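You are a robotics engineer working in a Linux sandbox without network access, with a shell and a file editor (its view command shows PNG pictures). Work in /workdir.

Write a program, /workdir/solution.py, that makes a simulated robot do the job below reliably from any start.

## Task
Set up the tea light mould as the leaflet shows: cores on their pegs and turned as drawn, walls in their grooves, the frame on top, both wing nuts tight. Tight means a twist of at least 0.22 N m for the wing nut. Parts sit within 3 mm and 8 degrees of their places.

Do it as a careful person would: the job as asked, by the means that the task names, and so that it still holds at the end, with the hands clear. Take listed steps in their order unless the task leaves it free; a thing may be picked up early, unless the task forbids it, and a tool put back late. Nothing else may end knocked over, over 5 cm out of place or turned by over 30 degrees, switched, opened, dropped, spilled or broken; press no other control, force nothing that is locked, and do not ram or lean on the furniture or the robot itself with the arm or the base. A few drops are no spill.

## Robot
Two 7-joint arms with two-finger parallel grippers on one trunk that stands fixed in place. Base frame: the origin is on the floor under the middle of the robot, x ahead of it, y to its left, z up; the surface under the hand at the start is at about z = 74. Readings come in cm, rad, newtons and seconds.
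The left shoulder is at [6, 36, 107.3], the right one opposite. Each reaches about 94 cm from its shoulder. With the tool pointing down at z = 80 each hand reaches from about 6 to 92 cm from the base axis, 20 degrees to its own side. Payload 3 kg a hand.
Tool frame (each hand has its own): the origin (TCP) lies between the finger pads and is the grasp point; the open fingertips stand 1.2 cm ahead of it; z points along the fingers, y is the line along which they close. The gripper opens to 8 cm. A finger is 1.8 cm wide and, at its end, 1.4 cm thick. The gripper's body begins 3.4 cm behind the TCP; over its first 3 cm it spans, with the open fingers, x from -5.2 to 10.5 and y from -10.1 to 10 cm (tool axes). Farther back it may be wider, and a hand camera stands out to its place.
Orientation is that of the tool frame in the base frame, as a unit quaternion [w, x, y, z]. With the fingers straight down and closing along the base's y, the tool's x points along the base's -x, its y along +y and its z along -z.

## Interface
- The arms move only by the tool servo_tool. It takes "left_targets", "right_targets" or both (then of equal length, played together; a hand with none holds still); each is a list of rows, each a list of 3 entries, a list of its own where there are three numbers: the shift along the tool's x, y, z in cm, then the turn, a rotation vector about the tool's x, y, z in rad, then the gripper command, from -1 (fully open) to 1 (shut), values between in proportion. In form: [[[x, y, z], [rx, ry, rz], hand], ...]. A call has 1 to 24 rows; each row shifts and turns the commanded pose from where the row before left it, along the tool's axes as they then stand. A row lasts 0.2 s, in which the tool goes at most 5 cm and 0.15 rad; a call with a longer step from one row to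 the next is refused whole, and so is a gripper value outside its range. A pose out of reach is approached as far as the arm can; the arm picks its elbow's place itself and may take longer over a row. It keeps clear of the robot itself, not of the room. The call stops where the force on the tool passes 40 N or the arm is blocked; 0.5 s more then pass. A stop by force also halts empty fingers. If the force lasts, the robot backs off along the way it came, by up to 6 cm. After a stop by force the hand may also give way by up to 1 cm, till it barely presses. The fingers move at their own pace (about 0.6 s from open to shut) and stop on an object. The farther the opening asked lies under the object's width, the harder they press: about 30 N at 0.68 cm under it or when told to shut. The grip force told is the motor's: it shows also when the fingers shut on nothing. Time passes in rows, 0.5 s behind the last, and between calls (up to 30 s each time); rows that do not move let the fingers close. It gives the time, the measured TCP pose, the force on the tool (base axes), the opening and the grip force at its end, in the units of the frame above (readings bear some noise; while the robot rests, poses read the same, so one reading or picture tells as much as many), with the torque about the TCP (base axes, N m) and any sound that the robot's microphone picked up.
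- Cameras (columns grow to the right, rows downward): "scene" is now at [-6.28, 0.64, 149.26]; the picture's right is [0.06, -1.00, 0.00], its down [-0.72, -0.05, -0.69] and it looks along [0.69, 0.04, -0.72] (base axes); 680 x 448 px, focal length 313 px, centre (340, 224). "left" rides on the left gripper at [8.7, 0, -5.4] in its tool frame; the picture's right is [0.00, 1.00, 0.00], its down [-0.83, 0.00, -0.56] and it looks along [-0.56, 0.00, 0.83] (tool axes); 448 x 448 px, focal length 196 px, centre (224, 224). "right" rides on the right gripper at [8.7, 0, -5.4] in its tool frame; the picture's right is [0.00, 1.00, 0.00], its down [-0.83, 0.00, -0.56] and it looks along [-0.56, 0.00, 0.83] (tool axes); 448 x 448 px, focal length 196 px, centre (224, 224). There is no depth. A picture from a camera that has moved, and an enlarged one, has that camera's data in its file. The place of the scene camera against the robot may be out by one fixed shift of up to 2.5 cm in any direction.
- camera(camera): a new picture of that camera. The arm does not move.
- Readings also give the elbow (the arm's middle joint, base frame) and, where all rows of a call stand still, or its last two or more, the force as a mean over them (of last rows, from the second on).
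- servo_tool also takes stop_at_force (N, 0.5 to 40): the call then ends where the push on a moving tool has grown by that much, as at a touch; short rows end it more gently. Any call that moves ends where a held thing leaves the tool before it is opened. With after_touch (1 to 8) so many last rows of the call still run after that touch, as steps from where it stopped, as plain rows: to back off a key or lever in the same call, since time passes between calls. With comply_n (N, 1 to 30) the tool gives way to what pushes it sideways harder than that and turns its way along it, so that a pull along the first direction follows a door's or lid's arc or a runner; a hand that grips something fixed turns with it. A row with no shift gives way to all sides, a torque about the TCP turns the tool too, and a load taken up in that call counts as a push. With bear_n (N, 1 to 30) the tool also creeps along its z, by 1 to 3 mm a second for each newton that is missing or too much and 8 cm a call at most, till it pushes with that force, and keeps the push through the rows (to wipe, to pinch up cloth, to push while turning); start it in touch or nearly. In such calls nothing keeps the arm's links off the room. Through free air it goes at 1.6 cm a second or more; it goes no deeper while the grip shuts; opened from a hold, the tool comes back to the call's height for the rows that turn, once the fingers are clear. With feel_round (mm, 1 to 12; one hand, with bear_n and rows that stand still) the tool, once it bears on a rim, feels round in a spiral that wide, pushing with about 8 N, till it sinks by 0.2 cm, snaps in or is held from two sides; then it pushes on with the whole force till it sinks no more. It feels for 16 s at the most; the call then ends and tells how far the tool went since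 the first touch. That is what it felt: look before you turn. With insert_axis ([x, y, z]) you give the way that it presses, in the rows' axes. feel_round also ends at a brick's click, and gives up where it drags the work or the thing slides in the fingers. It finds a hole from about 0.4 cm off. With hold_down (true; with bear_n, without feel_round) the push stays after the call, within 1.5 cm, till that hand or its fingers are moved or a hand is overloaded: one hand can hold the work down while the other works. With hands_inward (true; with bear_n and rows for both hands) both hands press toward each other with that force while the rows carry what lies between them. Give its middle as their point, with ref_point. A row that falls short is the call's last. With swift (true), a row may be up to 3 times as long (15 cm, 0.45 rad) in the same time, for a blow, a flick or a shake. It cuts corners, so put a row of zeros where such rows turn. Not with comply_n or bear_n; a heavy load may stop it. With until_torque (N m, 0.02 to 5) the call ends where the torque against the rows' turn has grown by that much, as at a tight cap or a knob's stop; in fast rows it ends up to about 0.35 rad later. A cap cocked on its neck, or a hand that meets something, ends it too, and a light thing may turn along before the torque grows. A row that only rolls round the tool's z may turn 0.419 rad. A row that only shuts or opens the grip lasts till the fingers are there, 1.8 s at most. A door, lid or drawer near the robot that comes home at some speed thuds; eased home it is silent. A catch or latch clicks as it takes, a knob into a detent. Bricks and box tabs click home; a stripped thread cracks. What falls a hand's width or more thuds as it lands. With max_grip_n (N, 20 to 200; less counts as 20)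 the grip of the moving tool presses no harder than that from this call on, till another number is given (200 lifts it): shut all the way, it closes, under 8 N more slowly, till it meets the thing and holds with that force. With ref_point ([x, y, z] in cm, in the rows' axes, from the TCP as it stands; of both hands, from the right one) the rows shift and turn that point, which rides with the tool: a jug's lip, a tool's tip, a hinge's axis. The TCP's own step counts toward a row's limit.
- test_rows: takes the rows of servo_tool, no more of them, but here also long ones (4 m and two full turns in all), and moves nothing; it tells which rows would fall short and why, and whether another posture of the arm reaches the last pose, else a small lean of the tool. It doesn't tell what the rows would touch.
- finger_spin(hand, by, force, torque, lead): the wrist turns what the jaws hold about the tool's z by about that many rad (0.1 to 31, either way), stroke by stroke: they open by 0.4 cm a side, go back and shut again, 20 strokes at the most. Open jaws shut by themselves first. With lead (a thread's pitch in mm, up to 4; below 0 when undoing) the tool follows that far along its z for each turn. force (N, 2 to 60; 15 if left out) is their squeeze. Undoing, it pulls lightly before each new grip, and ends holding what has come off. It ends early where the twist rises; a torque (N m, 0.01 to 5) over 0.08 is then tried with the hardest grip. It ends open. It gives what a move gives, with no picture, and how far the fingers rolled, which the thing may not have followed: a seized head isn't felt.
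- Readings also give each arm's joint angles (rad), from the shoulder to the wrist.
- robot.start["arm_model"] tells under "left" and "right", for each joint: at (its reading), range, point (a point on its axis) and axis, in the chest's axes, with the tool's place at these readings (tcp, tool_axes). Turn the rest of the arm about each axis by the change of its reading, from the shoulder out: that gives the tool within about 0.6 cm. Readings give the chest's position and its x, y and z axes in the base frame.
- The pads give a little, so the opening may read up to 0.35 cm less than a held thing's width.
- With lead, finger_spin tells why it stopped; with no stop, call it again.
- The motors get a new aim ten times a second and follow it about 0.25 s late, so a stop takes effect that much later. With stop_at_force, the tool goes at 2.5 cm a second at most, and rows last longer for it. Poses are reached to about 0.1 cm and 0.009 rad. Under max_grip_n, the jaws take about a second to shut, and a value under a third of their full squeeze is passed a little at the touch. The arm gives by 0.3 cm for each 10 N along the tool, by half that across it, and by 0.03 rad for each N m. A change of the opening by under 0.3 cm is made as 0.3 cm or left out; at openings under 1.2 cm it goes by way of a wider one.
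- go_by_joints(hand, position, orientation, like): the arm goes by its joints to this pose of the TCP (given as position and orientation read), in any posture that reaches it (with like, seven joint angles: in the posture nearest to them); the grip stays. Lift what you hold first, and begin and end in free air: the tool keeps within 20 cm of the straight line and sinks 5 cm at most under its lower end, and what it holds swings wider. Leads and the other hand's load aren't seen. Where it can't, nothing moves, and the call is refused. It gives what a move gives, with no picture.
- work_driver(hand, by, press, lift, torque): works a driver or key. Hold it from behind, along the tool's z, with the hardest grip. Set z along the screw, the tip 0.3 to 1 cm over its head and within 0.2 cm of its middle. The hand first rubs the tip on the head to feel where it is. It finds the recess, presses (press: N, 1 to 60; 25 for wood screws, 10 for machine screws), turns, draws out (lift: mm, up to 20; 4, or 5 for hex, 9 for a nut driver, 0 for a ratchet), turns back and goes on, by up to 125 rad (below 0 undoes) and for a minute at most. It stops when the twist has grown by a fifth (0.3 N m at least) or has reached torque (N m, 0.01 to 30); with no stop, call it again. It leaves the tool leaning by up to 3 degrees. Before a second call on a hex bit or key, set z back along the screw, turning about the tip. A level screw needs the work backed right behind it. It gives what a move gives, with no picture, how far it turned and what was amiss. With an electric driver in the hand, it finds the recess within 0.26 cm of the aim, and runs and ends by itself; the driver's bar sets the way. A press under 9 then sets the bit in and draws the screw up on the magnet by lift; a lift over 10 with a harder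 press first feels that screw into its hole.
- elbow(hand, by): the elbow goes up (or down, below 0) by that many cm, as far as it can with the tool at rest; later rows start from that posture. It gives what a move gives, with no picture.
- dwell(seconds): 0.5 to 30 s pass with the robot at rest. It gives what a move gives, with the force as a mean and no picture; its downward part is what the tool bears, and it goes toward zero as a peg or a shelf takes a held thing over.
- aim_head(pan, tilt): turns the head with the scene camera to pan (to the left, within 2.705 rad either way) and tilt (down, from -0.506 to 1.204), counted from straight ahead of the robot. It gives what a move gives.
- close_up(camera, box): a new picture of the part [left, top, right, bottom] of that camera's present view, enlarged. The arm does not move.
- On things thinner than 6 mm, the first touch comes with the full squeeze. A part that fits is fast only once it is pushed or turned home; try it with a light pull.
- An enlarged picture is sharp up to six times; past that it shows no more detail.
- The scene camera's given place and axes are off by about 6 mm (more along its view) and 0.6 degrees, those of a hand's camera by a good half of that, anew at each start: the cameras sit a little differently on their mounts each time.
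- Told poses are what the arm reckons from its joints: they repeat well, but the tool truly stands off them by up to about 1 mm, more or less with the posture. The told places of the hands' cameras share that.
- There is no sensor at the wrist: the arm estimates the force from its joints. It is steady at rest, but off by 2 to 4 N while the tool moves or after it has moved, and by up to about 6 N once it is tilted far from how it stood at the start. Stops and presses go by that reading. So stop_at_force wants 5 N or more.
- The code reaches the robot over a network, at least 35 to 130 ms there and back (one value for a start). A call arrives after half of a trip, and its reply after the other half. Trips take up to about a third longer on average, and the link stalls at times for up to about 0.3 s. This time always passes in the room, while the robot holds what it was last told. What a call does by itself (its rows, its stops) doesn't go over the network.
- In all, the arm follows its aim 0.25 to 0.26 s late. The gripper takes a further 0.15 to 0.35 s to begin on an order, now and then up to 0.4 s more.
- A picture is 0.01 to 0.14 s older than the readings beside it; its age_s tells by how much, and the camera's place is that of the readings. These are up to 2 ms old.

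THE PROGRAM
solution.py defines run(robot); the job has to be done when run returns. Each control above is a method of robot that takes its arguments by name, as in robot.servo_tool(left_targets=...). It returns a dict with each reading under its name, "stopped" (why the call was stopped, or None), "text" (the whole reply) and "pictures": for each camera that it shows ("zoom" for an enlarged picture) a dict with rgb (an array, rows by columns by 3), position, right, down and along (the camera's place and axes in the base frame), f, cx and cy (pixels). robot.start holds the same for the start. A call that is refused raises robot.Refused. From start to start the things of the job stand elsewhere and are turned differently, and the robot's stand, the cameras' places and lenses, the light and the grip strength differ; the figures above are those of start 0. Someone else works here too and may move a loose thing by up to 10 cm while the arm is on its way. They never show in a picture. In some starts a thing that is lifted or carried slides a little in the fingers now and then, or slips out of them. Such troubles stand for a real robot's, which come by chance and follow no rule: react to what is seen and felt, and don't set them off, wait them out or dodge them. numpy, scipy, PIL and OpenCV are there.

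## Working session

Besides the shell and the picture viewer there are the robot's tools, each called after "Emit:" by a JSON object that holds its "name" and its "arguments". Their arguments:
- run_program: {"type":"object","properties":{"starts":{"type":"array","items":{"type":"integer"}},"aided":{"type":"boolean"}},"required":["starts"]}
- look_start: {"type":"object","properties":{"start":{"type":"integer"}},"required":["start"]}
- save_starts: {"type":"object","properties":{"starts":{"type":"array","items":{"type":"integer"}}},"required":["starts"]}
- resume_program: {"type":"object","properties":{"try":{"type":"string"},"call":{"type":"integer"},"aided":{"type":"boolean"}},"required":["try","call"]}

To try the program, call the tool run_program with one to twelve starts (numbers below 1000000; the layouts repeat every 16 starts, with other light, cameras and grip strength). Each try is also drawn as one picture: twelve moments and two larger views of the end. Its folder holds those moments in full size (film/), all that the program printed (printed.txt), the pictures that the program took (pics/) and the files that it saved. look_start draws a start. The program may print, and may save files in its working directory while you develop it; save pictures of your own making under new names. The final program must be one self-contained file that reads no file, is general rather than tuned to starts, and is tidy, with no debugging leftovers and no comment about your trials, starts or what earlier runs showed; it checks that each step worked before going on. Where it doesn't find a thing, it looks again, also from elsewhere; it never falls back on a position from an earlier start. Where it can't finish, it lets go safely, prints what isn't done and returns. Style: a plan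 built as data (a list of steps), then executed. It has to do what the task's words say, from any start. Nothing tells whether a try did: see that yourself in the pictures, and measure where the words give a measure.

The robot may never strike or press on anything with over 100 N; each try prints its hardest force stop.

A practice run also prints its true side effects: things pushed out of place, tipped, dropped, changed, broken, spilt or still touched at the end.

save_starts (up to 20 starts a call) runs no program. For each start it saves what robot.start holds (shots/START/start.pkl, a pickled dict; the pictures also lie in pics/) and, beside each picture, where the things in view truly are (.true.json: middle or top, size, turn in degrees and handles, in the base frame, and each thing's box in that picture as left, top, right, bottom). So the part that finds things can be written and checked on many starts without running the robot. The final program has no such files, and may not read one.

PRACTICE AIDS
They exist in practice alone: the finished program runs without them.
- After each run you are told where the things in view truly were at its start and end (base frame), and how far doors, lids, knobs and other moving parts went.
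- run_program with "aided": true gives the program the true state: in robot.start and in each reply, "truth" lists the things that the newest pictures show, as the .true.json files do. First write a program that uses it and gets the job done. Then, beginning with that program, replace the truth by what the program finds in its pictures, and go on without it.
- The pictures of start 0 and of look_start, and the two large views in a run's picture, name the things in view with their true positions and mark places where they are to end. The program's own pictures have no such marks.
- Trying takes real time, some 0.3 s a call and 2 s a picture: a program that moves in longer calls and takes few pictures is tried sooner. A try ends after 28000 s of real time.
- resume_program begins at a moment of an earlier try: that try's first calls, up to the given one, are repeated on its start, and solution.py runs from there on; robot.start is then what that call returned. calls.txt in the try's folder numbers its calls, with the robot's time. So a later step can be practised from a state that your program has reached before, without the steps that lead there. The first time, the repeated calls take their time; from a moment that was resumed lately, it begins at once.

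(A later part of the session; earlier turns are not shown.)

```bash
cd /workdir && for d in runs/057_start*; do echo "== $d"; ls $d; grep -n -i -E "stray|slant|TROUBLE" $d/log.txt | head -30; done
```

```text
== runs/057_start656
cal_left_86.pkl
cal_right_52.pkl
calls.txt
cp117.pkl
cp148.pkl
cp166.pkl
cp228.pkl
cp270.pkl
cp329.pkl
cp360.pkl
cp425.pkl
cp488.pkl
cp533.pkl
cp596.pkl
cp635.pkl
cp677.pkl
cp723.pkl
cp769.pkl
cp828.pkl
cp86.pkl
cp868.pkl
cp903.pkl
cp944.pkl
film
film.png
log.txt
o001_survey.pkl
o002_survey.pkl
o003_loc_cross.jpg
o003_loc_cross.pkl
o004_tr_cross.jpg
o004_tr_cross.pkl
o005_tr_cross.jpg
o005_tr_cross.pkl
o006_tr_cross.jpg
o006_tr_cross.pkl
o007_loc_clamp.jpg
o007_loc_clamp.pkl
o008_tr_clamp.jpg
o008_tr_clamp.pkl
o009_tr_clamp.jpg
o009_tr_clamp.pkl
o010_tr_clamp.jpg
o010_tr_clamp.pkl
o011_tr_mould.jpg
o011_tr_mould.pkl
o012_tr_mould.jpg
o012_tr_mould.pkl
o013_loc_star.jpg
o013_loc_star.pkl
o014_tr_star.jpg
o014_tr_star.pkl
o015_tr_star.jpg
o015_tr_star.pkl
o016_tr_star.jpg
o016_tr_star.pkl
o017_tr_star.jpg
o017_tr_star.pkl
o018_tr_mould.jpg
o018_tr_mould.pkl
o019_tr_star.jpg
o019_tr_star.pkl
o020_tr_mould.jpg
o020_tr_mould.pkl
o021_tr_mould.jpg
o021_tr_mould.pkl
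o022_tr_star.jpg
o022_tr_star.pkl
o023_loc_heart.jpg
o023_loc_heart.pkl
o024_tr_heart.jpg
o024_tr_heart.pkl
o025_tr_heart.jpg
o025_tr_heart.pkl
o026_tr_heart.jpg
o026_tr_heart.pkl
o027_tr_mould.jpg
o027_tr_mould.pkl
o028_tr_heart.jpg
o028_tr_heart.pkl
o029_tr_mould.jpg
o029_tr_mould.pkl
o030_tr_mould.jpg
o030_tr_mould.pkl
o031_tr_heart.jpg
o031_tr_heart.pkl
o032_loc_hexagon.jpg
o032_loc_hexagon.pkl
o033_tr_hexagon.jpg
o033_tr_hexagon.pkl
o034_tr_hexagon.jpg
o034_tr_hexagon.pkl
o035_survey.pkl
o036_tr_mould.jpg
o036_tr_mould.pkl
o037_tr_heart.jpg
o037_tr_heart.pkl
o038_loc_hexagon.jpg
o038_loc_hexagon.pkl
o039_tr_hexagon.jpg
o039_tr_hexagon.pkl
o040_tr_hexagon.jpg
o040_tr_hexagon.pkl
o041_tr_hexagon.jpg
o041_tr_hexagon.pkl
o042_loc_hexagon.jpg
o042_loc_hexagon.pkl
o043_tr_hexagon.jpg
o043_tr_hexagon.pkl
o044_tr_hexagon.jpg
o044_tr_hexagon.pkl
o045_tr_hexagon.jpg
o045_tr_hexagon.pkl
o046_tr_hexagon.jpg
o046_tr_hexagon.pkl
o047_tr_mould.jpg
o047_tr_mould.pkl
o048_tr_hexagon.jpg
o048_tr_hexagon.pkl
o049_tr_mould.jpg
o049_tr_mould.pkl
o050_tr_mould.jpg
o050_tr_mould.pkl
o051_tr_hexagon.jpg
o051_tr_hexagon.pkl
o052_loc_grooved.jpg
o052_loc_grooved.pkl
o053_loc_grooved.jpg
o053_loc_grooved.pkl
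o054_loc_grooved.jpg
o054_loc_grooved.pkl
o055_tr_grooved.jpg
o055_tr_grooved.pkl
o056_tr_grooved.jpg
o056_tr_grooved.pkl
o057_tr_grooved.jpg
o057_tr_grooved.pkl
o058_tr_mould.jpg
o058_tr_mould.pkl
o059_tr_grooved.jpg
o059_tr_grooved.pkl
o060_tr_mould.jpg
o060_tr_mould.pkl
o061_tr_mould.jpg
o061_tr_mould.pkl
o062_tr_grooved.jpg
o062_tr_grooved.pkl
o063_loc_grooved.jpg
o063_loc_grooved.pkl
o064_tr_grooved.jpg
o064_tr_grooved.pkl
o065_tr_grooved.jpg
o065_tr_grooved.pkl
o066_tr_grooved.jpg
o066_tr_grooved.pkl
o067_tr_mould.jpg
o067_tr_mould.pkl
o068_tr_grooved.jpg
o068_tr_grooved.pkl
o069_tr_mould.jpg
o069_tr_mould.pkl
o070_tr_mould.jpg
o070_tr_mould.pkl
o071_tr_grooved.jpg
o071_tr_grooved.pkl
o072_tr_grooved.jpg
o072_tr_grooved.pkl
o073_loc_cross.jpg
o073_loc_cross.pkl
o074_loc_cross.jpg
o074_loc_cross.pkl
o075_loc_cross.jpg
o075_loc_cross.pkl
o076_loc_cross.jpg
o076_loc_cross.pkl
o077_tr_cross.jpg
o077_tr_cross.pkl
o078_tr_cross.jpg
o078_tr_cross.pkl
o079_tr_cross.jpg
o079_tr_cross.pkl
o080_tr_mould.jpg
o080_tr_mould.pkl
o081_tr_cross.jpg
o081_tr_cross.pkl
o082_tr_mould.jpg
o082_tr_mould.pkl
o083_tr_mould.jpg
o083_tr_mould.pkl
o084_tr_grooved.jpg
o084_tr_grooved.pkl
o085_tr_grooved.jpg
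o085_tr_grooved.pkl
o086_tr_cross.jpg
o086_tr_cross.pkl
o087_loc_cross.jpg
o087_loc_cross.pkl
o088_tr_cross.jpg
o088_tr_cross.pkl
o089_tr_cross.jpg
o089_tr_cross.pkl
o090_tr_cross.jpg
o090_tr_cross.pkl
o091_tr_mould.jpg
o091_tr_mould.pkl
o092_tr_cross.jpg
o092_tr_cross.pkl
o093_tr_mould.jpg
o093_tr_mould.pkl
o094_tr_mould.jpg
o094_tr_mould.pkl
o095_tr_grooved.jpg
o095_tr_grooved.pkl
o096_tr_grooved.jpg
o096_tr_grooved.pkl
o097_tr_cross.jpg
o097_tr_cross.pkl
o098_tr_cross.jpg
o098_tr_cross.pkl
o099_loc_cross.jpg
o099_loc_cross.pkl
o100_tr_cross.jpg
o100_tr_cross.pkl
o101_tr_cross.jpg
o101_tr_cross.pkl
o102_tr_cross.jpg
o102_tr_cross.pkl
o103_tr_mould.jpg
o103_tr_mould.pkl
o104_tr_cross.jpg
o104_tr_cross.pkl
o105_tr_mould.jpg
o105_tr_mould.pkl
o106_tr_mould.jpg
o106_tr_mould.pkl
o107_tr_grooved.jpg
o107_tr_grooved.pkl
o108_tr_grooved.jpg
o108_tr_grooved.pkl
o109_tr_cross.jpg
o109_tr_cross.pkl
o110_tr_cross.jpg
o110_tr_cross.pkl
o111_tr_cross.jpg
o111_tr_cross.pkl
o112_loc_cross.jpg
o112_loc_cross.pkl
o113_tr_cross.jpg
o113_tr_cross.pkl
o114_tr_cross.jpg
o114_tr_cross.pkl
o115_tr_cross.jpg
o115_tr_cross.pkl
o116_tr_mould.jpg
o116_tr_mould.pkl
o117_tr_cross.jpg
o117_tr_cross.pkl
o118_tr_mould.jpg
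o118_tr_mould.pkl
o119_tr_mould.jpg
o119_tr_mould.pkl
o120_tr_grooved.jpg
o120_tr_grooved.pkl
o121_tr_grooved.jpg
o121_tr_grooved.pkl
o122_tr_cross.jpg
o122_tr_cross.pkl
o123_tr_cross.jpg
o123_tr_cross.pkl
o124_tr_cross.jpg
o124_tr_cross.pkl
o125_tr_cross.jpg
o125_tr_cross.pkl
o126_loc_clamp.jpg
o126_loc_clamp.pkl
o127_tr_clamp.jpg
o127_tr_clamp.pkl
o128_tr_clamp.jpg
o128_tr_clamp.pkl
o129_tr_clamp.jpg
o129_tr_clamp.pkl
o130_tr_mould.jpg
o130_tr_mould.pkl
o131_tr_clamp.jpg
o131_tr_clamp.pkl
o132_tr_mould.jpg
o132_tr_mould.pkl
o133_tr_mould.jpg
o133_tr_mould.pkl
o134_tr_clamp.jpg
o134_tr_clamp.pkl
o135_loc_wing.jpg
o135_loc_wing.pkl
o136_loc_wing.jpg
o136_loc_wing.pkl
o137_loc_wing.jpg
o137_loc_wing.pkl
o138_tr_wing.jpg
o138_tr_wing.pkl
o139_tr_wing.jpg
o139_tr_wing.pkl
o140_tr_wing.jpg
o140_tr_wing.pkl
o141_loc_wing.jpg
o141_loc_wing.pkl
o142_tr_wing.jpg
o142_tr_wing.pkl
o143_tr_wing.jpg
o143_tr_wing.pkl
o144_tr_wing.jpg
o144_tr_wing.pkl
o145_tr_mould.jpg
o145_tr_mould.pkl
o146_tr_wing.jpg
o146_tr_wing.pkl
o147_tr_mould.jpg
o147_tr_mould.pkl
o148_tr_mould.jpg
o148_tr_mould.pkl
o149_loc_wing.jpg
o149_loc_wing.pkl
o150_tr_wing.jpg
o150_tr_wing.pkl
o151_tr_wing.jpg
o151_tr_wing.pkl
o152_tr_wing.jpg
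o152_tr_wing.pkl
o153_loc_wing.jpg
o153_loc_wing.pkl
o154_tr_wing.jpg
o154_tr_wing.pkl
o155_tr_wing.jpg
o155_tr_wing.pkl
o156_tr_wing.jpg
o156_tr_wing.pkl
o157_tr_mould.jpg
o157_tr_mould.pkl
o158_tr_wing.jpg
o158_tr_wing.pkl
o159_tr_mould.jpg
o159_tr_mould.pkl
o160_tr_mould.jpg
o160_tr_mould.pkl
o161_tr_mould.jpg
o161_tr_mould.pkl
o162_tr_mould.jpg
o162_tr_mould.pkl
o163_tr_mould.jpg
o163_tr_mould.pkl
pics
printed.txt
solution.py
8: 213   stray left [68.76 -0.41 82.53] [ 32.19  23.01 121.82] [28.4, 16.69, 121.09] [ 0.81  0.89 -0.38  1.42  0.38  0.89 -0.07]
11: 222   slant -22.182580959146257 []
19: 272   slant -9.431716344026029 []
33: 356   slant -8.93980972972495 []
51: 436   slant -18.64627663924572 []
67: 512   slant -0.7153779335526735 [array([4.28, 0.11, 3.5 ])]
72: 525 TROUBLE the hexagon core slipped out of the fingers @ bring shift read_socket travel cross arrives_by_legs arrives follow stretch check_load call 301
82: 605   slant -15.494761930948115 []
91: 664   slant -10.705782093132193 []
111: 786   slant -26.832401494507316 []
127: 842   slant -25.45673616951202 []
148: 942   slant -17.347187092743894 []
168:1001   slant -5.367568295536884 []
190:1060   slant -5.607874318418325 []
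214:1127   slant -24.902805124160317 []
240:1203   slant -7.916116497748256 []
258:1300   slant 0.07906105045194778 [array([5.08, 0.13, 3.5 ])]
267:1347   slant -10.996174182723827 []
282:1410   slant -13.375251576244992 []
291:1452   slant -16.77251089613597 []
== runs/057_start657
cal_left_83.pkl
cal_right_49.pkl
calls.txt
cp1039.pkl
cp110.pkl
cp149.pkl
cp177.pkl
cp212.pkl
cp246.pkl
cp306.pkl
cp354.pkl
cp416.pkl
cp486.pkl
cp537.pkl
cp610.pkl
cp656.pkl
cp706.pkl
cp755.pkl
cp797.pkl
cp83.pkl
cp847.pkl
cp887.pkl
cp916.pkl
cp944.pkl
cp990.pkl
film
film.png
log.txt
o001_survey.pkl
o002_survey.pkl
o003_loc_clamp.jpg
o003_loc_clamp.pkl
o004_tr_clamp.jpg
o004_tr_clamp.pkl
o005_tr_clamp.jpg
o005_tr_clamp.pkl
o006_tr_clamp.jpg
o006_tr_clamp.pkl
o007_loc_star.jpg
o007_loc_star.pkl
o008_tr_star.jpg
o008_tr_star.pkl
o009_tr_star.jpg
o009_tr_star.pkl
o010_survey.pkl
o011_loc_star.jpg
o011_loc_star.pkl
o012_survey.pkl
o013_loc_star.jpg
o013_loc_star.pkl
o014_loc_cross.jpg
o014_loc_cross.pkl
o015_tr_cross.jpg
o015_tr_cross.pkl
o016_tr_cross.jpg
o016_tr_cross.pkl
o017_tr_cross.jpg
o017_tr_cross.pkl
o018_loc_star.jpg
o018_loc_star.pkl
o019_tr_star.jpg
o019_tr_star.pkl
o020_tr_star.jpg
o020_tr_star.pkl
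o021_tr_star.jpg
o021_tr_star.pkl
o022_loc_star.jpg
o022_loc_star.pkl
o023_tr_star.jpg
o023_tr_star.pkl
o024_tr_star.jpg
o024_tr_star.pkl
o025_tr_star.jpg
o025_tr_star.pkl
o026_tr_star.jpg
o026_tr_star.pkl
o027_tr_mould.jpg
o027_tr_mould.pkl
o028_tr_star.jpg
o028_tr_star.pkl
o029_tr_mould.jpg
o029_tr_mould.pkl
o030_tr_mould.jpg
o030_tr_mould.pkl
o031_tr_star.jpg
o031_tr_star.pkl
o032_loc_heart.jpg
o032_loc_heart.pkl
o033_tr_heart.jpg
o033_tr_heart.pkl
o034_tr_heart.jpg
o034_tr_heart.pkl
o035_tr_heart.jpg
o035_tr_heart.pkl
o036_tr_mould.jpg
o036_tr_mould.pkl
o037_tr_heart.jpg
o037_tr_heart.pkl
o038_tr_mould.jpg
o038_tr_mould.pkl
o039_tr_mould.jpg
o039_tr_mould.pkl
o040_tr_heart.jpg
o040_tr_heart.pkl
o041_loc_hexagon.jpg
o041_loc_hexagon.pkl
o042_tr_hexagon.jpg
o042_tr_hexagon.pkl
o043_tr_hexagon.jpg
o043_tr_hexagon.pkl
o044_tr_hexagon.jpg
o044_tr_hexagon.pkl
o045_tr_hexagon.jpg
o045_tr_hexagon.pkl
o046_tr_mould.jpg
o046_tr_mould.pkl
o047_tr_hexagon.jpg
o047_tr_hexagon.pkl
o048_tr_mould.jpg
o048_tr_mould.pkl
o049_tr_mould.jpg
o049_tr_mould.pkl
o050_tr_hexagon.jpg
o050_tr_hexagon.pkl
o051_loc_grooved.jpg
o051_loc_grooved.pkl
o052_loc_grooved.jpg
o052_loc_grooved.pkl
o053_loc_grooved.jpg
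o053_loc_grooved.pkl
o054_tr_grooved.jpg
o054_tr_grooved.pkl
o055_tr_grooved.jpg
o055_tr_grooved.pkl
o056_tr_grooved.jpg
o056_tr_grooved.pkl
o057_tr_mould.jpg
o057_tr_mould.pkl
o058_tr_grooved.jpg
o058_tr_grooved.pkl
o059_tr_mould.jpg
o059_tr_mould.pkl
o060_tr_mould.jpg
o060_tr_mould.pkl
o061_tr_grooved.jpg
o061_tr_grooved.pkl
o062_loc_grooved.jpg
o062_loc_grooved.pkl
o063_tr_grooved.jpg
o063_tr_grooved.pkl
o064_tr_grooved.jpg
o064_tr_grooved.pkl
o065_tr_grooved.jpg
o065_tr_grooved.pkl
o066_tr_mould.jpg
o066_tr_mould.pkl
o067_tr_grooved.jpg
o067_tr_grooved.pkl
o068_tr_mould.jpg
o068_tr_mould.pkl
o069_tr_mould.jpg
o069_tr_mould.pkl
o070_tr_grooved.jpg
o070_tr_grooved.pkl
o071_tr_grooved.jpg
o071_tr_grooved.pkl
o072_loc_cross.jpg
o072_loc_cross.pkl
o073_loc_cross.jpg
o073_loc_cross.pkl
o074_loc_cross.jpg
o074_loc_cross.pkl
o075_loc_cross.jpg
o075_loc_cross.pkl
o076_tr_cross.jpg
o076_tr_cross.pkl
o077_tr_cross.jpg
o077_tr_cross.pkl
o078_tr_cross.jpg
o078_tr_cross.pkl
o079_tr_mould.jpg
o079_tr_mould.pkl
o080_tr_cross.jpg
o080_tr_cross.pkl
o081_tr_mould.jpg
o081_tr_mould.pkl
o082_tr_mould.jpg
o082_tr_mould.pkl
o083_tr_grooved.jpg
o083_tr_grooved.pkl
o084_tr_grooved.jpg
o084_tr_grooved.pkl
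o085_tr_cross.jpg
o085_tr_cross.pkl
o086_loc_cross.jpg
o086_loc_cross.pkl
o087_tr_cross.jpg
o087_tr_cross.pkl
o088_tr_cross.jpg
o088_tr_cross.pkl
o089_tr_cross.jpg
o089_tr_cross.pkl
o090_tr_mould.jpg
o090_tr_mould.pkl
o091_tr_cross.jpg
o091_tr_cross.pkl
o092_tr_mould.jpg
o092_tr_mould.pkl
o093_tr_mould.jpg
o093_tr_mould.pkl
o094_tr_grooved.jpg
o094_tr_grooved.pkl
o095_tr_grooved.jpg
o095_tr_grooved.pkl
o096_tr_cross.jpg
o096_tr_cross.pkl
o097_tr_cross.jpg
o097_tr_cross.pkl
o098_loc_cross.jpg
o098_loc_cross.pkl
o099_tr_cross.jpg
o099_tr_cross.pkl
o100_tr_cross.jpg
o100_tr_cross.pkl
o101_tr_cross.jpg
o101_tr_cross.pkl
o102_tr_mould.jpg
o102_tr_mould.pkl
o103_tr_cross.jpg
o103_tr_cross.pkl
o104_tr_mould.jpg
o104_tr_mould.pkl
o105_tr_mould.jpg
o105_tr_mould.pkl
o106_tr_grooved.jpg
o106_tr_grooved.pkl
o107_tr_grooved.jpg
o107_tr_grooved.pkl
o108_tr_cross.jpg
o108_tr_cross.pkl
o109_tr_cross.jpg
o109_tr_cross.pkl
o110_tr_cross.jpg
o110_tr_cross.pkl
o111_loc_cross.jpg
o111_loc_cross.pkl
o112_tr_cross.jpg
o112_tr_cross.pkl
o113_tr_cross.jpg
o113_tr_cross.pkl
o114_tr_cross.jpg
o114_tr_cross.pkl
o115_tr_mould.jpg
o115_tr_mould.pkl
o116_tr_cross.jpg
o116_tr_cross.pkl
o117_tr_mould.jpg
o117_tr_mould.pkl
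o118_tr_mould.jpg
o118_tr_mould.pkl
o119_tr_grooved.jpg
o119_tr_grooved.pkl
o120_tr_grooved.jpg
o120_tr_grooved.pkl
o121_tr_cross.jpg
o121_tr_cross.pkl
o122_tr_cross.jpg
o122_tr_cross.pkl
o123_tr_cross.jpg
o123_tr_cross.pkl
o124_tr_cross.jpg
o124_tr_cross.pkl
o125_loc_clamp.jpg
o125_loc_clamp.pkl
o126_tr_clamp.jpg
o126_tr_clamp.pkl
o127_tr_clamp.jpg
o127_tr_clamp.pkl
o128_tr_clamp.jpg
o128_tr_clamp.pkl
o129_tr_mould.jpg
o129_tr_mould.pkl
o130_tr_clamp.jpg
o130_tr_clamp.pkl
o131_tr_mould.jpg
o131_tr_mould.pkl
o132_tr_mould.jpg
o132_tr_mould.pkl
o133_tr_clamp.jpg
o133_tr_clamp.pkl
o134_loc_wing.jpg
o134_loc_wing.pkl
o135_loc_wing.jpg
o135_loc_wing.pkl
o136_loc_wing.jpg
o136_loc_wing.pkl
o137_tr_wing.jpg
o137_tr_wing.pkl
o138_tr_wing.jpg
o138_tr_wing.pkl
o139_tr_wing.jpg
o139_tr_wing.pkl
o140_loc_wing.jpg
o140_loc_wing.pkl
o141_tr_wing.jpg
o141_tr_wing.pkl
o142_tr_wing.jpg
o142_tr_wing.pkl
o143_tr_wing.jpg
o143_tr_wing.pkl
o144_tr_mould.jpg
o144_tr_mould.pkl
o145_tr_wing.jpg
o145_tr_wing.pkl
o146_tr_mould.jpg
o146_tr_mould.pkl
o147_tr_mould.jpg
o147_tr_mould.pkl
o148_loc_wing.jpg
o148_loc_wing.pkl
o149_tr_wing.jpg
o149_tr_wing.pkl
o150_tr_wing.jpg
o150_tr_wing.pkl
o151_tr_wing.jpg
o151_tr_wing.pkl
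o152_loc_wing.jpg
o152_loc_wing.pkl
o153_tr_wing.jpg
o153_tr_wing.pkl
o154_tr_wing.jpg
o154_tr_wing.pkl
o155_tr_wing.jpg
o155_tr_wing.pkl
o156_loc_wing.jpg
o156_loc_wing.pkl
o157_tr_wing.jpg
o157_tr_wing.pkl
o158_survey.pkl
o159_tr_mould.jpg
o159_tr_mould.pkl
o160_loc_wing.jpg
o160_loc_wing.pkl
o161_tr_wing.jpg
o161_tr_wing.pkl
o162_tr_wing.jpg
o162_tr_wing.pkl
o163_tr_wing.jpg
o163_tr_wing.pkl
o164_tr_mould.jpg
o164_tr_mould.pkl
o165_tr_wing.jpg
o165_tr_wing.pkl
o166_tr_mould.jpg
o166_tr_mould.pkl
o167_tr_mould.jpg
o167_tr_mould.pkl
o168_tr_mould.jpg
o168_tr_mould.pkl
o169_tr_mould.jpg
o169_tr_mould.pkl
o170_tr_mould.jpg
o170_tr_mould.pkl
o171_fit_wing.jpg
o171_fit_wing.pkl
pics
printed.txt
solution.py
10: 206   slant -5.0464686628633615 []
18: 254   slant -26.097288697427338 []
22: 272 TROUBLE the star core slipped out of the fingers @ bring shift read_socket travel cross arrives_by_legs arrives follow stretch check_load call 134
26: 313 TROUBLE the star core is not where it was @ bring examine call 158
34: 394   slant -21.572010613892935 []
43: 448   slant -23.30769952362033 []
52: 496   slant -26.672481760470717 []
70: 596   slant -19.24688107404824 []
89: 678   slant -19.59926139486373 []
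109: 805   slant -4.527966379530753 []
125: 882   slant -5.306646891930363 []
146: 994   slant -25.903189141624857 []
166:1067   slant -9.33794268173311 []
188:1130   slant -25.026646362269283 []
212:1210   slant 1.117075381545348 [array([6.12, 0.04, 3.5 ])]
238:1265   slant -29.09224033493306 []
256:1340   slant -32.99486345257103 []
259:1356   stray left [62.09 28.17 84.26] [ 32.09  33.82 126.79] [32.91, 41.89, 124.81] [-0.39  0.79  0.62  1.64 -0.33  1.4  -2.18]
267:1392   slant -26.797090093895854 []
282:1446   slant -15.064184971070318 []
291:1484   slant -17.22287123864937 []
301:1523 TROUBLE the wing nut slipped out of the fingers @ bring shift pick go arrives follow stretch check_load call 962
< truncated lines 765-1387 >
...10_tr_cross.jpg
o110_tr_cross.pkl
o111_tr_mould.jpg
o111_tr_mould.pkl
o112_tr_mould.jpg
o112_tr_mould.pkl
o113_tr_grooved.jpg
o113_tr_grooved.pkl
o114_tr_grooved.jpg
o114_tr_grooved.pkl
o115_tr_cross.jpg
o115_tr_cross.pkl
o116_tr_cross.jpg
o116_tr_cross.pkl
o117_tr_cross.jpg
o117_tr_cross.pkl
o118_tr_cross.jpg
o118_tr_cross.pkl
o119_loc_clamp.jpg
o119_loc_clamp.pkl
o120_tr_clamp.jpg
o120_tr_clamp.pkl
o121_survey.pkl
o122_tr_mould.jpg
o122_tr_mould.pkl
o123_tr_grooved.jpg
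o123_tr_grooved.pkl
o124_tr_grooved.jpg
o124_tr_grooved.pkl
o125_tr_cross.jpg
o125_tr_cross.pkl
o126_tr_cross.jpg
o126_tr_cross.pkl
o127_tr_cross.jpg
o127_tr_cross.pkl
o128_tr_cross.jpg
o128_tr_cross.pkl
o129_loc_clamp.jpg
o129_loc_clamp.pkl
o130_tr_clamp.jpg
o130_tr_clamp.pkl
o131_tr_clamp.jpg
o131_tr_clamp.pkl
o132_tr_clamp.jpg
o132_tr_clamp.pkl
o133_tr_mould.jpg
o133_tr_mould.pkl
o134_tr_clamp.jpg
o134_tr_clamp.pkl
o135_tr_mould.jpg
o135_tr_mould.pkl
o136_tr_mould.jpg
o136_tr_mould.pkl
o137_tr_clamp.jpg
o137_tr_clamp.pkl
o138_loc_wing.jpg
o138_loc_wing.pkl
o139_loc_wing.jpg
o139_loc_wing.pkl
o140_loc_wing.jpg
o140_loc_wing.pkl
o141_tr_wing.jpg
o141_tr_wing.pkl
o142_tr_wing.jpg
o142_tr_wing.pkl
o143_tr_wing.jpg
o143_tr_wing.pkl
o144_loc_wing.jpg
o144_loc_wing.pkl
o145_tr_wing.jpg
o145_tr_wing.pkl
o146_tr_wing.jpg
o146_tr_wing.pkl
o147_tr_wing.jpg
o147_tr_wing.pkl
o148_loc_wing.jpg
o148_loc_wing.pkl
o149_tr_wing.jpg
o149_tr_wing.pkl
o150_tr_wing.jpg
o150_tr_wing.pkl
o151_tr_wing.jpg
o151_tr_wing.pkl
o152_tr_mould.jpg
o152_tr_mould.pkl
o153_tr_wing.jpg
o153_tr_wing.pkl
o154_tr_mould.jpg
o154_tr_mould.pkl
o155_tr_mould.jpg
o155_tr_mould.pkl
o156_loc_wing.jpg
o156_loc_wing.pkl
o157_loc_wing.jpg
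o157_loc_wing.pkl
o158_tr_wing.jpg
o158_tr_wing.pkl
o159_tr_wing.jpg
o159_tr_wing.pkl
o160_tr_wing.jpg
o160_tr_wing.pkl
o161_loc_wing.jpg
o161_loc_wing.pkl
o162_tr_wing.jpg
o162_tr_wing.pkl
o163_tr_wing.jpg
o163_tr_wing.pkl
o164_tr_wing.jpg
o164_tr_wing.pkl
o165_tr_mould.jpg
o165_tr_mould.pkl
o166_tr_wing.jpg
o166_tr_wing.pkl
o167_tr_mould.jpg
o167_tr_mould.pkl
o168_tr_mould.jpg
o168_tr_mould.pkl
o169_tr_mould.jpg
o169_tr_mould.pkl
o170_tr_mould.jpg
o170_tr_mould.pkl
o171_tr_mould.jpg
o171_tr_mould.pkl
pics
printed.txt
solution.py
11: 209   slant -3.9572656539447877 []
29: 313   slant -22.27351571240323 []
46: 393   slant -10.252584362177252 []
66: 511   slant -30.057086407835456 []
82: 576   slant -23.794976547923085 []
104: 687   slant -26.890013716110474 []
124: 738   slant -31.663849050310162 []
146: 800   slant -27.316996349666773 []
168: 942 TROUBLE no clear way for the right arm @ bring shift pick grip travel cross call 675
186:1025   slant 3.670664007032663 [array([7.  , 0.09, 3.5 ])]
195:1085   slant -17.132196201256527 []
222:1152 TROUBLE a move of the left arm ended early: stopped in row 3 (left hand): the held thing left the tool; the commanded pose is now the measured one @ bring shift pick go arrives call 794
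224:1154 TROUBLE the clamp frame slipped out of the fingers @ catch_up free_hands set_down travel cross lift go arrives follow stretch check_load call 795
244:1226   slant -5.240494433957281 []
262:1301   slant -10.09158599859611 []
271:1351   slant -20.02985370281928 []
280:1394   slant -29.57691206035078 []
297:1485   slant -14.607343002660066 []
306:1530   slant -17.571305054848935 []
== runs/057_start678
cal_left_76.pkl
cal_right_49.pkl
calls.txt
cp1005.pkl
cp1070.pkl
cp1117.pkl
cp1156.pkl
cp1198.pkl
cp1239.pkl
cp1292.pkl
cp1331.pkl
cp1377.pkl
cp139.pkl
cp1421.pkl
cp1449.pkl
cp1493.pkl
cp177.pkl
cp247.pkl
cp311.pkl
cp358.pkl
cp448.pkl
cp495.pkl
cp542.pkl
cp649.pkl
cp733.pkl
cp76.pkl
cp789.pkl
cp846.pkl
cp902.pkl
cp967.pkl
film
film.png
log.txt
o001_survey.pkl
o002_survey.pkl
o003_loc_star.jpg
o003_loc_star.pkl
o004_tr_star.jpg
o004_tr_star.pkl
o005_tr_star.jpg
o005_tr_star.pkl
o006_tr_star.jpg
o006_tr_star.pkl
o007_tr_star.jpg
o007_tr_star.pkl
o008_tr_mould.jpg
o008_tr_mould.pkl
o009_tr_star.jpg
o009_tr_star.pkl
o010_tr_mould.jpg
o010_tr_mould.pkl
o011_tr_mould.jpg
o011_tr_mould.pkl
o012_tr_star.jpg
o012_tr_star.pkl
o013_loc_heart.jpg
o013_loc_heart.pkl
o014_tr_heart.jpg
o014_tr_heart.pkl
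o015_tr_heart.jpg
o015_tr_heart.pkl
o016_tr_heart.jpg
o016_tr_heart.pkl
o017_tr_mould.jpg
o017_tr_mould.pkl
o018_tr_heart.jpg
o018_tr_heart.pkl
o019_tr_mould.jpg
o019_tr_mould.pkl
o020_tr_mould.jpg
o020_tr_mould.pkl
o021_tr_heart.jpg
o021_tr_heart.pkl
o022_loc_hexagon.jpg
o022_loc_hexagon.pkl
o023_tr_hexagon.jpg
o023_tr_hexagon.pkl
o024_tr_hexagon.jpg
o024_tr_hexagon.pkl
o025_tr_hexagon.jpg
o025_tr_hexagon.pkl
o026_tr_hexagon.jpg
o026_tr_hexagon.pkl
o027_tr_mould.jpg
o027_tr_mould.pkl
o028_tr_hexagon.jpg
o028_tr_hexagon.pkl
o029_tr_mould.jpg
o029_tr_mould.pkl
o030_tr_mould.jpg
o030_tr_mould.pkl
o031_tr_hexagon.jpg
o031_tr_hexagon.pkl
o032_loc_grooved.jpg
o032_loc_grooved.pkl
o033_loc_grooved.jpg
o033_loc_grooved.pkl
o034_loc_grooved.jpg
o034_loc_grooved.pkl
o035_tr_grooved.jpg
o035_tr_grooved.pkl
o036_tr_grooved.jpg
o036_tr_grooved.pkl
o037_tr_grooved.jpg
o037_tr_grooved.pkl
o038_tr_mould.jpg
o038_tr_mould.pkl
o039_tr_grooved.jpg
o039_tr_grooved.pkl
o040_tr_mould.jpg
o040_tr_mould.pkl
o041_tr_mould.jpg
o041_tr_mould.pkl
o042_tr_grooved.jpg
o042_tr_grooved.pkl
o043_loc_grooved.jpg
o043_loc_grooved.pkl
o044_tr_grooved.jpg
o044_tr_grooved.pkl
o045_tr_grooved.jpg
o045_tr_grooved.pkl
o046_tr_grooved.jpg
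o046_tr_grooved.pkl
o047_tr_mould.jpg
o047_tr_mould.pkl
o048_tr_grooved.jpg
o048_tr_grooved.pkl
o049_tr_mould.jpg
o049_tr_mould.pkl
o050_tr_mould.jpg
o050_tr_mould.pkl
o051_tr_grooved.jpg
o051_tr_grooved.pkl
o052_tr_grooved.jpg
o052_tr_grooved.pkl
o053_loc_cross.jpg
o053_loc_cross.pkl
o054_loc_cross.jpg
o054_loc_cross.pkl
o055_loc_cross.jpg
o055_loc_cross.pkl
o056_loc_cross.jpg
o056_loc_cross.pkl
o057_loc_cross.jpg
o057_loc_cross.pkl
o058_tr_cross.jpg
o058_tr_cross.pkl
o059_tr_cross.jpg
o059_tr_cross.pkl
o060_tr_cross.jpg
o060_tr_cross.pkl
o061_tr_mould.jpg
o061_tr_mould.pkl
o062_tr_cross.jpg
o062_tr_cross.pkl
o063_tr_mould.jpg
o063_tr_mould.pkl
o064_tr_mould.jpg
o064_tr_mould.pkl
o065_tr_grooved.jpg
o065_tr_grooved.pkl
o066_tr_grooved.jpg
o066_tr_grooved.pkl
o067_tr_cross.jpg
o067_tr_cross.pkl
o068_loc_cross.jpg
o068_loc_cross.pkl
o069_tr_cross.jpg
o069_tr_cross.pkl
o070_tr_cross.jpg
o070_tr_cross.pkl
o071_tr_cross.jpg
o071_tr_cross.pkl
o072_tr_mould.jpg
o072_tr_mould.pkl
o073_tr_cross.jpg
o073_tr_cross.pkl
o074_tr_mould.jpg
o074_tr_mould.pkl
o075_tr_mould.jpg
o075_tr_mould.pkl
o076_tr_grooved.jpg
o076_tr_grooved.pkl
o077_tr_grooved.jpg
o077_tr_grooved.pkl
o078_tr_cross.jpg
o078_tr_cross.pkl
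o079_tr_cross.jpg
o079_tr_cross.pkl
o080_loc_cross.jpg
o080_loc_cross.pkl
o081_tr_cross.jpg
o081_tr_cross.pkl
o082_tr_cross.jpg
o082_tr_cross.pkl
o083_tr_cross.jpg
o083_tr_cross.pkl
o084_tr_mould.jpg
o084_tr_mould.pkl
o085_tr_cross.jpg
o085_tr_cross.pkl
o086_tr_mould.jpg
o086_tr_mould.pkl
o087_tr_mould.jpg
o087_tr_mould.pkl
o088_tr_grooved.jpg
o088_tr_grooved.pkl
o089_tr_grooved.jpg
o089_tr_grooved.pkl
o090_tr_cross.jpg
o090_tr_cross.pkl
o091_tr_cross.jpg
o091_tr_cross.pkl
o092_tr_cross.jpg
o092_tr_cross.pkl
o093_loc_cross.jpg
o093_loc_cross.pkl
o094_tr_cross.jpg
o094_tr_cross.pkl
o095_tr_cross.jpg
o095_tr_cross.pkl
o096_tr_cross.jpg
o096_tr_cross.pkl
o097_tr_mould.jpg
o097_tr_mould.pkl
o098_tr_cross.jpg
o098_tr_cross.pkl
o099_tr_mould.jpg
o099_tr_mould.pkl
o100_tr_cross.jpg
o100_tr_cross.pkl
o101_tr_mould.jpg
o101_tr_mould.pkl
o102_tr_cross.jpg
o102_tr_cross.pkl
o103_tr_mould.jpg
o103_tr_mould.pkl
o104_tr_mould.jpg
o104_tr_mould.pkl
o105_tr_grooved.jpg
o105_tr_grooved.pkl
o106_tr_grooved.jpg
o106_tr_grooved.pkl
o107_tr_cross.jpg
o107_tr_cross.pkl
o108_tr_cross.jpg
o108_tr_cross.pkl
o109_tr_cross.jpg
o109_tr_cross.pkl
o110_tr_cross.jpg
o110_tr_cross.pkl
o111_fit_cross.jpg
o111_fit_cross.pkl
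o112_tr_cross.jpg
o112_tr_cross.pkl
o113_fit_cross.jpg
o113_fit_cross.pkl
o114_survey.pkl
o115_loc_cross.jpg
o115_loc_cross.pkl
o116_tr_mould.jpg
o116_tr_mould.pkl
o117_loc_cross.jpg
o117_loc_cross.pkl
o118_loc_cross.jpg
o118_loc_cross.pkl
o119_tr_cross.jpg
o119_tr_cross.pkl
o120_tr_cross.jpg
o120_tr_cross.pkl
o121_tr_cross.jpg
o121_tr_cross.pkl
o122_tr_mould.jpg
o122_tr_mould.pkl
o123_tr_grooved.jpg
o123_tr_grooved.pkl
o124_fit_grooved.jpg
o124_fit_grooved.pkl
o125_tr_grooved.jpg
o125_tr_grooved.pkl
o126_fit_grooved.jpg
o126_fit_grooved.pkl
o127_survey.pkl
o128_loc_grooved.jpg
o128_loc_grooved.pkl
o129_tr_mould.jpg
o129_tr_mould.pkl
o130_loc_grooved.jpg
o130_loc_grooved.pkl
o131_loc_cross.jpg
o131_loc_cross.pkl
o132_tr_cross.jpg
o132_tr_cross.pkl
o133_tr_cross.jpg
o133_tr_cross.pkl
o134_tr_cross.jpg
o134_tr_cross.pkl
o135_loc_grooved.jpg
o135_loc_grooved.pkl
o136_tr_mould.jpg
o136_tr_mould.pkl
o137_loc_grooved.jpg
o137_loc_grooved.pkl
o138_loc_cross.jpg
o138_loc_cross.pkl
o139_tr_cross.jpg
o139_tr_cross.pkl
o140_tr_cross.jpg
o140_tr_cross.pkl
o141_tr_cross.jpg
o141_tr_cross.pkl
o142_loc_grooved.jpg
o142_loc_grooved.pkl
o143_tr_mould.jpg
o143_tr_mould.pkl
o144_loc_grooved.jpg
o144_loc_grooved.pkl
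o145_loc_cross.jpg
o145_loc_cross.pkl
o146_tr_cross.jpg
o146_tr_cross.pkl
o147_tr_cross.jpg
o147_tr_cross.pkl
o148_tr_cross.jpg
o148_tr_cross.pkl
o149_loc_grooved.jpg
o149_loc_grooved.pkl
o150_tr_mould.jpg
o150_tr_mould.pkl
o151_loc_grooved.jpg
o151_loc_grooved.pkl
o152_tr_mould.jpg
o152_tr_mould.pkl
o153_tr_grooved.jpg
o153_tr_grooved.pkl
o154_fit_grooved.jpg
o154_fit_grooved.pkl
o155_tr_grooved.jpg
o155_tr_grooved.pkl
o156_fit_grooved.jpg
o156_fit_grooved.pkl
o157_survey.pkl
o158_loc_grooved.jpg
o158_loc_grooved.pkl
o159_loc_grooved.jpg
o159_loc_grooved.pkl
o160_tr_mould.jpg
o160_tr_mould.pkl
o161_loc_grooved.jpg
o161_loc_grooved.pkl
o162_loc_grooved.jpg
o162_loc_grooved.pkl
o163_loc_grooved.jpg
o163_loc_grooved.pkl
o164_tr_mould.jpg
o164_tr_mould.pkl
o165_loc_grooved.jpg
o165_loc_grooved.pkl
o166_loc_grooved.jpg
o166_loc_grooved.pkl
o167_tr_grooved.jpg
o167_tr_grooved.pkl
o168_tr_grooved.jpg
o168_tr_grooved.pkl
o169_tr_grooved.jpg
o169_tr_grooved.pkl
o170_tr_grooved.jpg
o170_tr_grooved.pkl
o171_tr_grooved.jpg
o171_tr_grooved.pkl
o172_tr_grooved.jpg
o172_tr_grooved.pkl
o173_tr_mould.jpg
o173_tr_mould.pkl
o174_tr_grooved.jpg
o174_tr_grooved.pkl
o175_loc_grooved.jpg
o175_loc_grooved.pkl
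o176_tr_grooved.jpg
o176_tr_grooved.pkl
o177_tr_grooved.jpg
o177_tr_grooved.pkl
o178_tr_grooved.jpg
o178_tr_grooved.pkl
o179_tr_mould.jpg
o179_tr_mould.pkl
o180_tr_grooved.jpg
o180_tr_grooved.pkl
o181_tr_mould.jpg
o181_tr_mould.pkl
o182_tr_mould.jpg
o182_tr_mould.pkl
o183_tr_grooved.jpg
o183_tr_grooved.pkl
o184_tr_grooved.jpg
o184_tr_grooved.pkl
o185_loc_cross.jpg
o185_loc_cross.pkl
o186_tr_cross.jpg
o186_tr_cross.pkl
o187_tr_cross.jpg
o187_tr_cross.pkl
o188_tr_cross.jpg
o188_tr_cross.pkl
o189_tr_mould.jpg
o189_tr_mould.pkl
o190_tr_cross.jpg
o190_tr_cross.pkl
o191_tr_mould.jpg
o191_tr_mould.pkl
o192_tr_mould.jpg
o192_tr_mould.pkl
o193_tr_grooved.jpg
o193_tr_grooved.pkl
o194_tr_grooved.jpg
o194_tr_grooved.pkl
o195_tr_cross.jpg
o195_tr_cross.pkl
o196_loc_cross.jpg
o196_loc_cross.pkl
o197_tr_cross.jpg
o197_tr_cross.pkl
o198_tr_cross.jpg
o198_tr_cross.pkl
o199_tr_cross.jpg
o199_tr_cross.pkl
o200_tr_mould.jpg
o200_tr_mould.pkl
o201_tr_cross.jpg
o201_tr_cross.pkl
o202_tr_mould.jpg
o202_tr_mould.pkl
o203_tr_mould.jpg
o203_tr_mould.pkl
o204_tr_grooved.jpg
o204_tr_grooved.pkl
o205_tr_grooved.jpg
o205_tr_grooved.pkl
o206_tr_cross.jpg
o206_tr_cross.pkl
o207_tr_cross.jpg
o207_tr_cross.pkl
o208_loc_cross.jpg
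o208_loc_cross.pkl
o209_tr_cross.jpg
o209_tr_cross.pkl
o210_tr_cross.jpg
o210_tr_cross.pkl
o211_tr_cross.jpg
o211_tr_cross.pkl
o212_tr_mould.jpg
o212_tr_mould.pkl
o213_tr_cross.jpg
o213_tr_cross.pkl
o214_tr_mould.jpg
o214_tr_mould.pkl
o215_tr_mould.jpg
o215_tr_mould.pkl
o216_tr_grooved.jpg
o216_tr_grooved.pkl
o217_tr_grooved.jpg
o217_tr_grooved.pkl
o218_tr_cross.jpg
o218_tr_cross.pkl
o219_tr_cross.jpg
o219_tr_cross.pkl
o220_tr_cross.jpg
o220_tr_cross.pkl
o221_loc_cross.jpg
o221_loc_cross.pkl
o222_tr_cross.jpg
o222_tr_cross.pkl
o223_tr_cross.jpg
o223_tr_cross.pkl
o224_tr_cross.jpg
o224_tr_cross.pkl
o225_tr_mould.jpg
o225_tr_mould.pkl
o226_tr_cross.jpg
o226_tr_cross.pkl
o227_tr_mould.jpg
o227_tr_mould.pkl
o228_tr_mould.jpg
o228_tr_mould.pkl
o229_tr_grooved.jpg
o229_tr_grooved.pkl
o230_tr_grooved.jpg
o230_tr_grooved.pkl
o231_tr_cross.jpg
o231_tr_cross.pkl
o232_tr_cross.jpg
o232_tr_cross.pkl
o233_tr_cross.jpg
o233_tr_cross.pkl
o234_tr_cross.jpg
o234_tr_cross.pkl
o235_loc_clamp.jpg
o235_loc_clamp.pkl
o236_tr_clamp.jpg
o236_tr_clamp.pkl
o237_tr_clamp.jpg
o237_tr_clamp.pkl
o238_tr_clamp.jpg
o238_tr_clamp.pkl
o239_tr_mould.jpg
o239_tr_mould.pkl
o240_tr_clamp.jpg
o240_tr_clamp.pkl
o241_tr_mould.jpg
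o241_tr_mould.pkl
o242_tr_mould.jpg
o242_tr_mould.pkl
o243_tr_clamp.jpg
o243_tr_clamp.pkl
o244_loc_wing.jpg
o244_loc_wing.pkl
o245_loc_wing.jpg
o245_loc_wing.pkl
o246_loc_wing.jpg
o246_loc_wing.pkl
o247_tr_wing.jpg
o247_tr_wing.pkl
o248_tr_wing.jpg
o248_tr_wing.pkl
o249_tr_wing.jpg
o249_tr_wing.pkl
o250_loc_wing.jpg
o250_loc_wing.pkl
o251_tr_wing.jpg
o251_tr_wing.pkl
o252_tr_wing.jpg
o252_tr_wing.pkl
o253_tr_wing.jpg
o253_tr_wing.pkl
o254_tr_mould.jpg
o254_tr_mould.pkl
o255_tr_wing.jpg
o255_tr_wing.pkl
o256_tr_mould.jpg
o256_tr_mould.pkl
o257_tr_mould.jpg
o257_tr_mould.pkl
o258_loc_wing.jpg
o258_loc_wing.pkl
o259_tr_wing.jpg
o259_tr_wing.pkl
o260_tr_wing.jpg
o260_tr_wing.pkl
o261_tr_wing.jpg
o261_tr_wing.pkl
o262_loc_wing.jpg
o262_loc_wing.pkl
o263_tr_wing.jpg
o263_tr_wing.pkl
o264_tr_wing.jpg
o264_tr_wing.pkl
o265_tr_wing.jpg
o265_tr_wing.pkl
o266_tr_mould.jpg
o266_tr_mould.pkl
o267_tr_wing.jpg
o267_tr_wing.pkl
o268_tr_mould.jpg
o268_tr_mould.pkl
o269_tr_mould.jpg
o269_tr_mould.pkl
o270_tr_mould.jpg
o270_tr_mould.pkl
o271_tr_mould.jpg
o271_tr_mould.pkl
o272_tr_mould.jpg
o272_tr_mould.pkl
pics
printed.txt
solution.py
12: 178   slant -32.31525745302709 []
30: 280   slant -26.78984982889937 []
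47: 347   slant 4.223865711152261 [array([7.  , 0.12, 3.5 ])]
67: 475   slant -24.091761840449486 []
83: 539   slant -18.956076673209708 []
109: 655   slant -15.67047937283963 []
129: 724   slant -6.39900016394143 []
151: 783   slant -3.913074161677379 []
176: 863   slant 2.7606710700146984 [array([7.  , 0.12, 3.5 ])]
205: 965 TROUBLE the cross wall is not in its place @ catch_up inspect call 615
215:1063   slant -17.065420785101892 []
224:1111 TROUBLE the grooved wall is not in its place @ catch_up inspect call 698
234:1229   slant -17.327025325758306 []
246:1322   slant -17.32986105031688 []
258:1423   slant -17.40783011645307 []
271:1501 TROUBLE the grooved wall is not in its place @ catch_up inspect call 925
286:1721   slant -12.304225835197713 []
302:1832   slant -13.898910157184979 []
320:1885   slant -26.05409167814915 []
340:1949   slant -19.965872546402473 []
362:2006   slant -26.006167391947486 []
386:2074   slant -25.959319755525783 []
412:2146   slant -5.101124501723476 []
430:2208   slant -28.429909653313437 []
439:2253   slant -23.59332726901941 []
454:2309   slant -30.023275219928713 []
463:2349   slant -26.63335250253624 []
```

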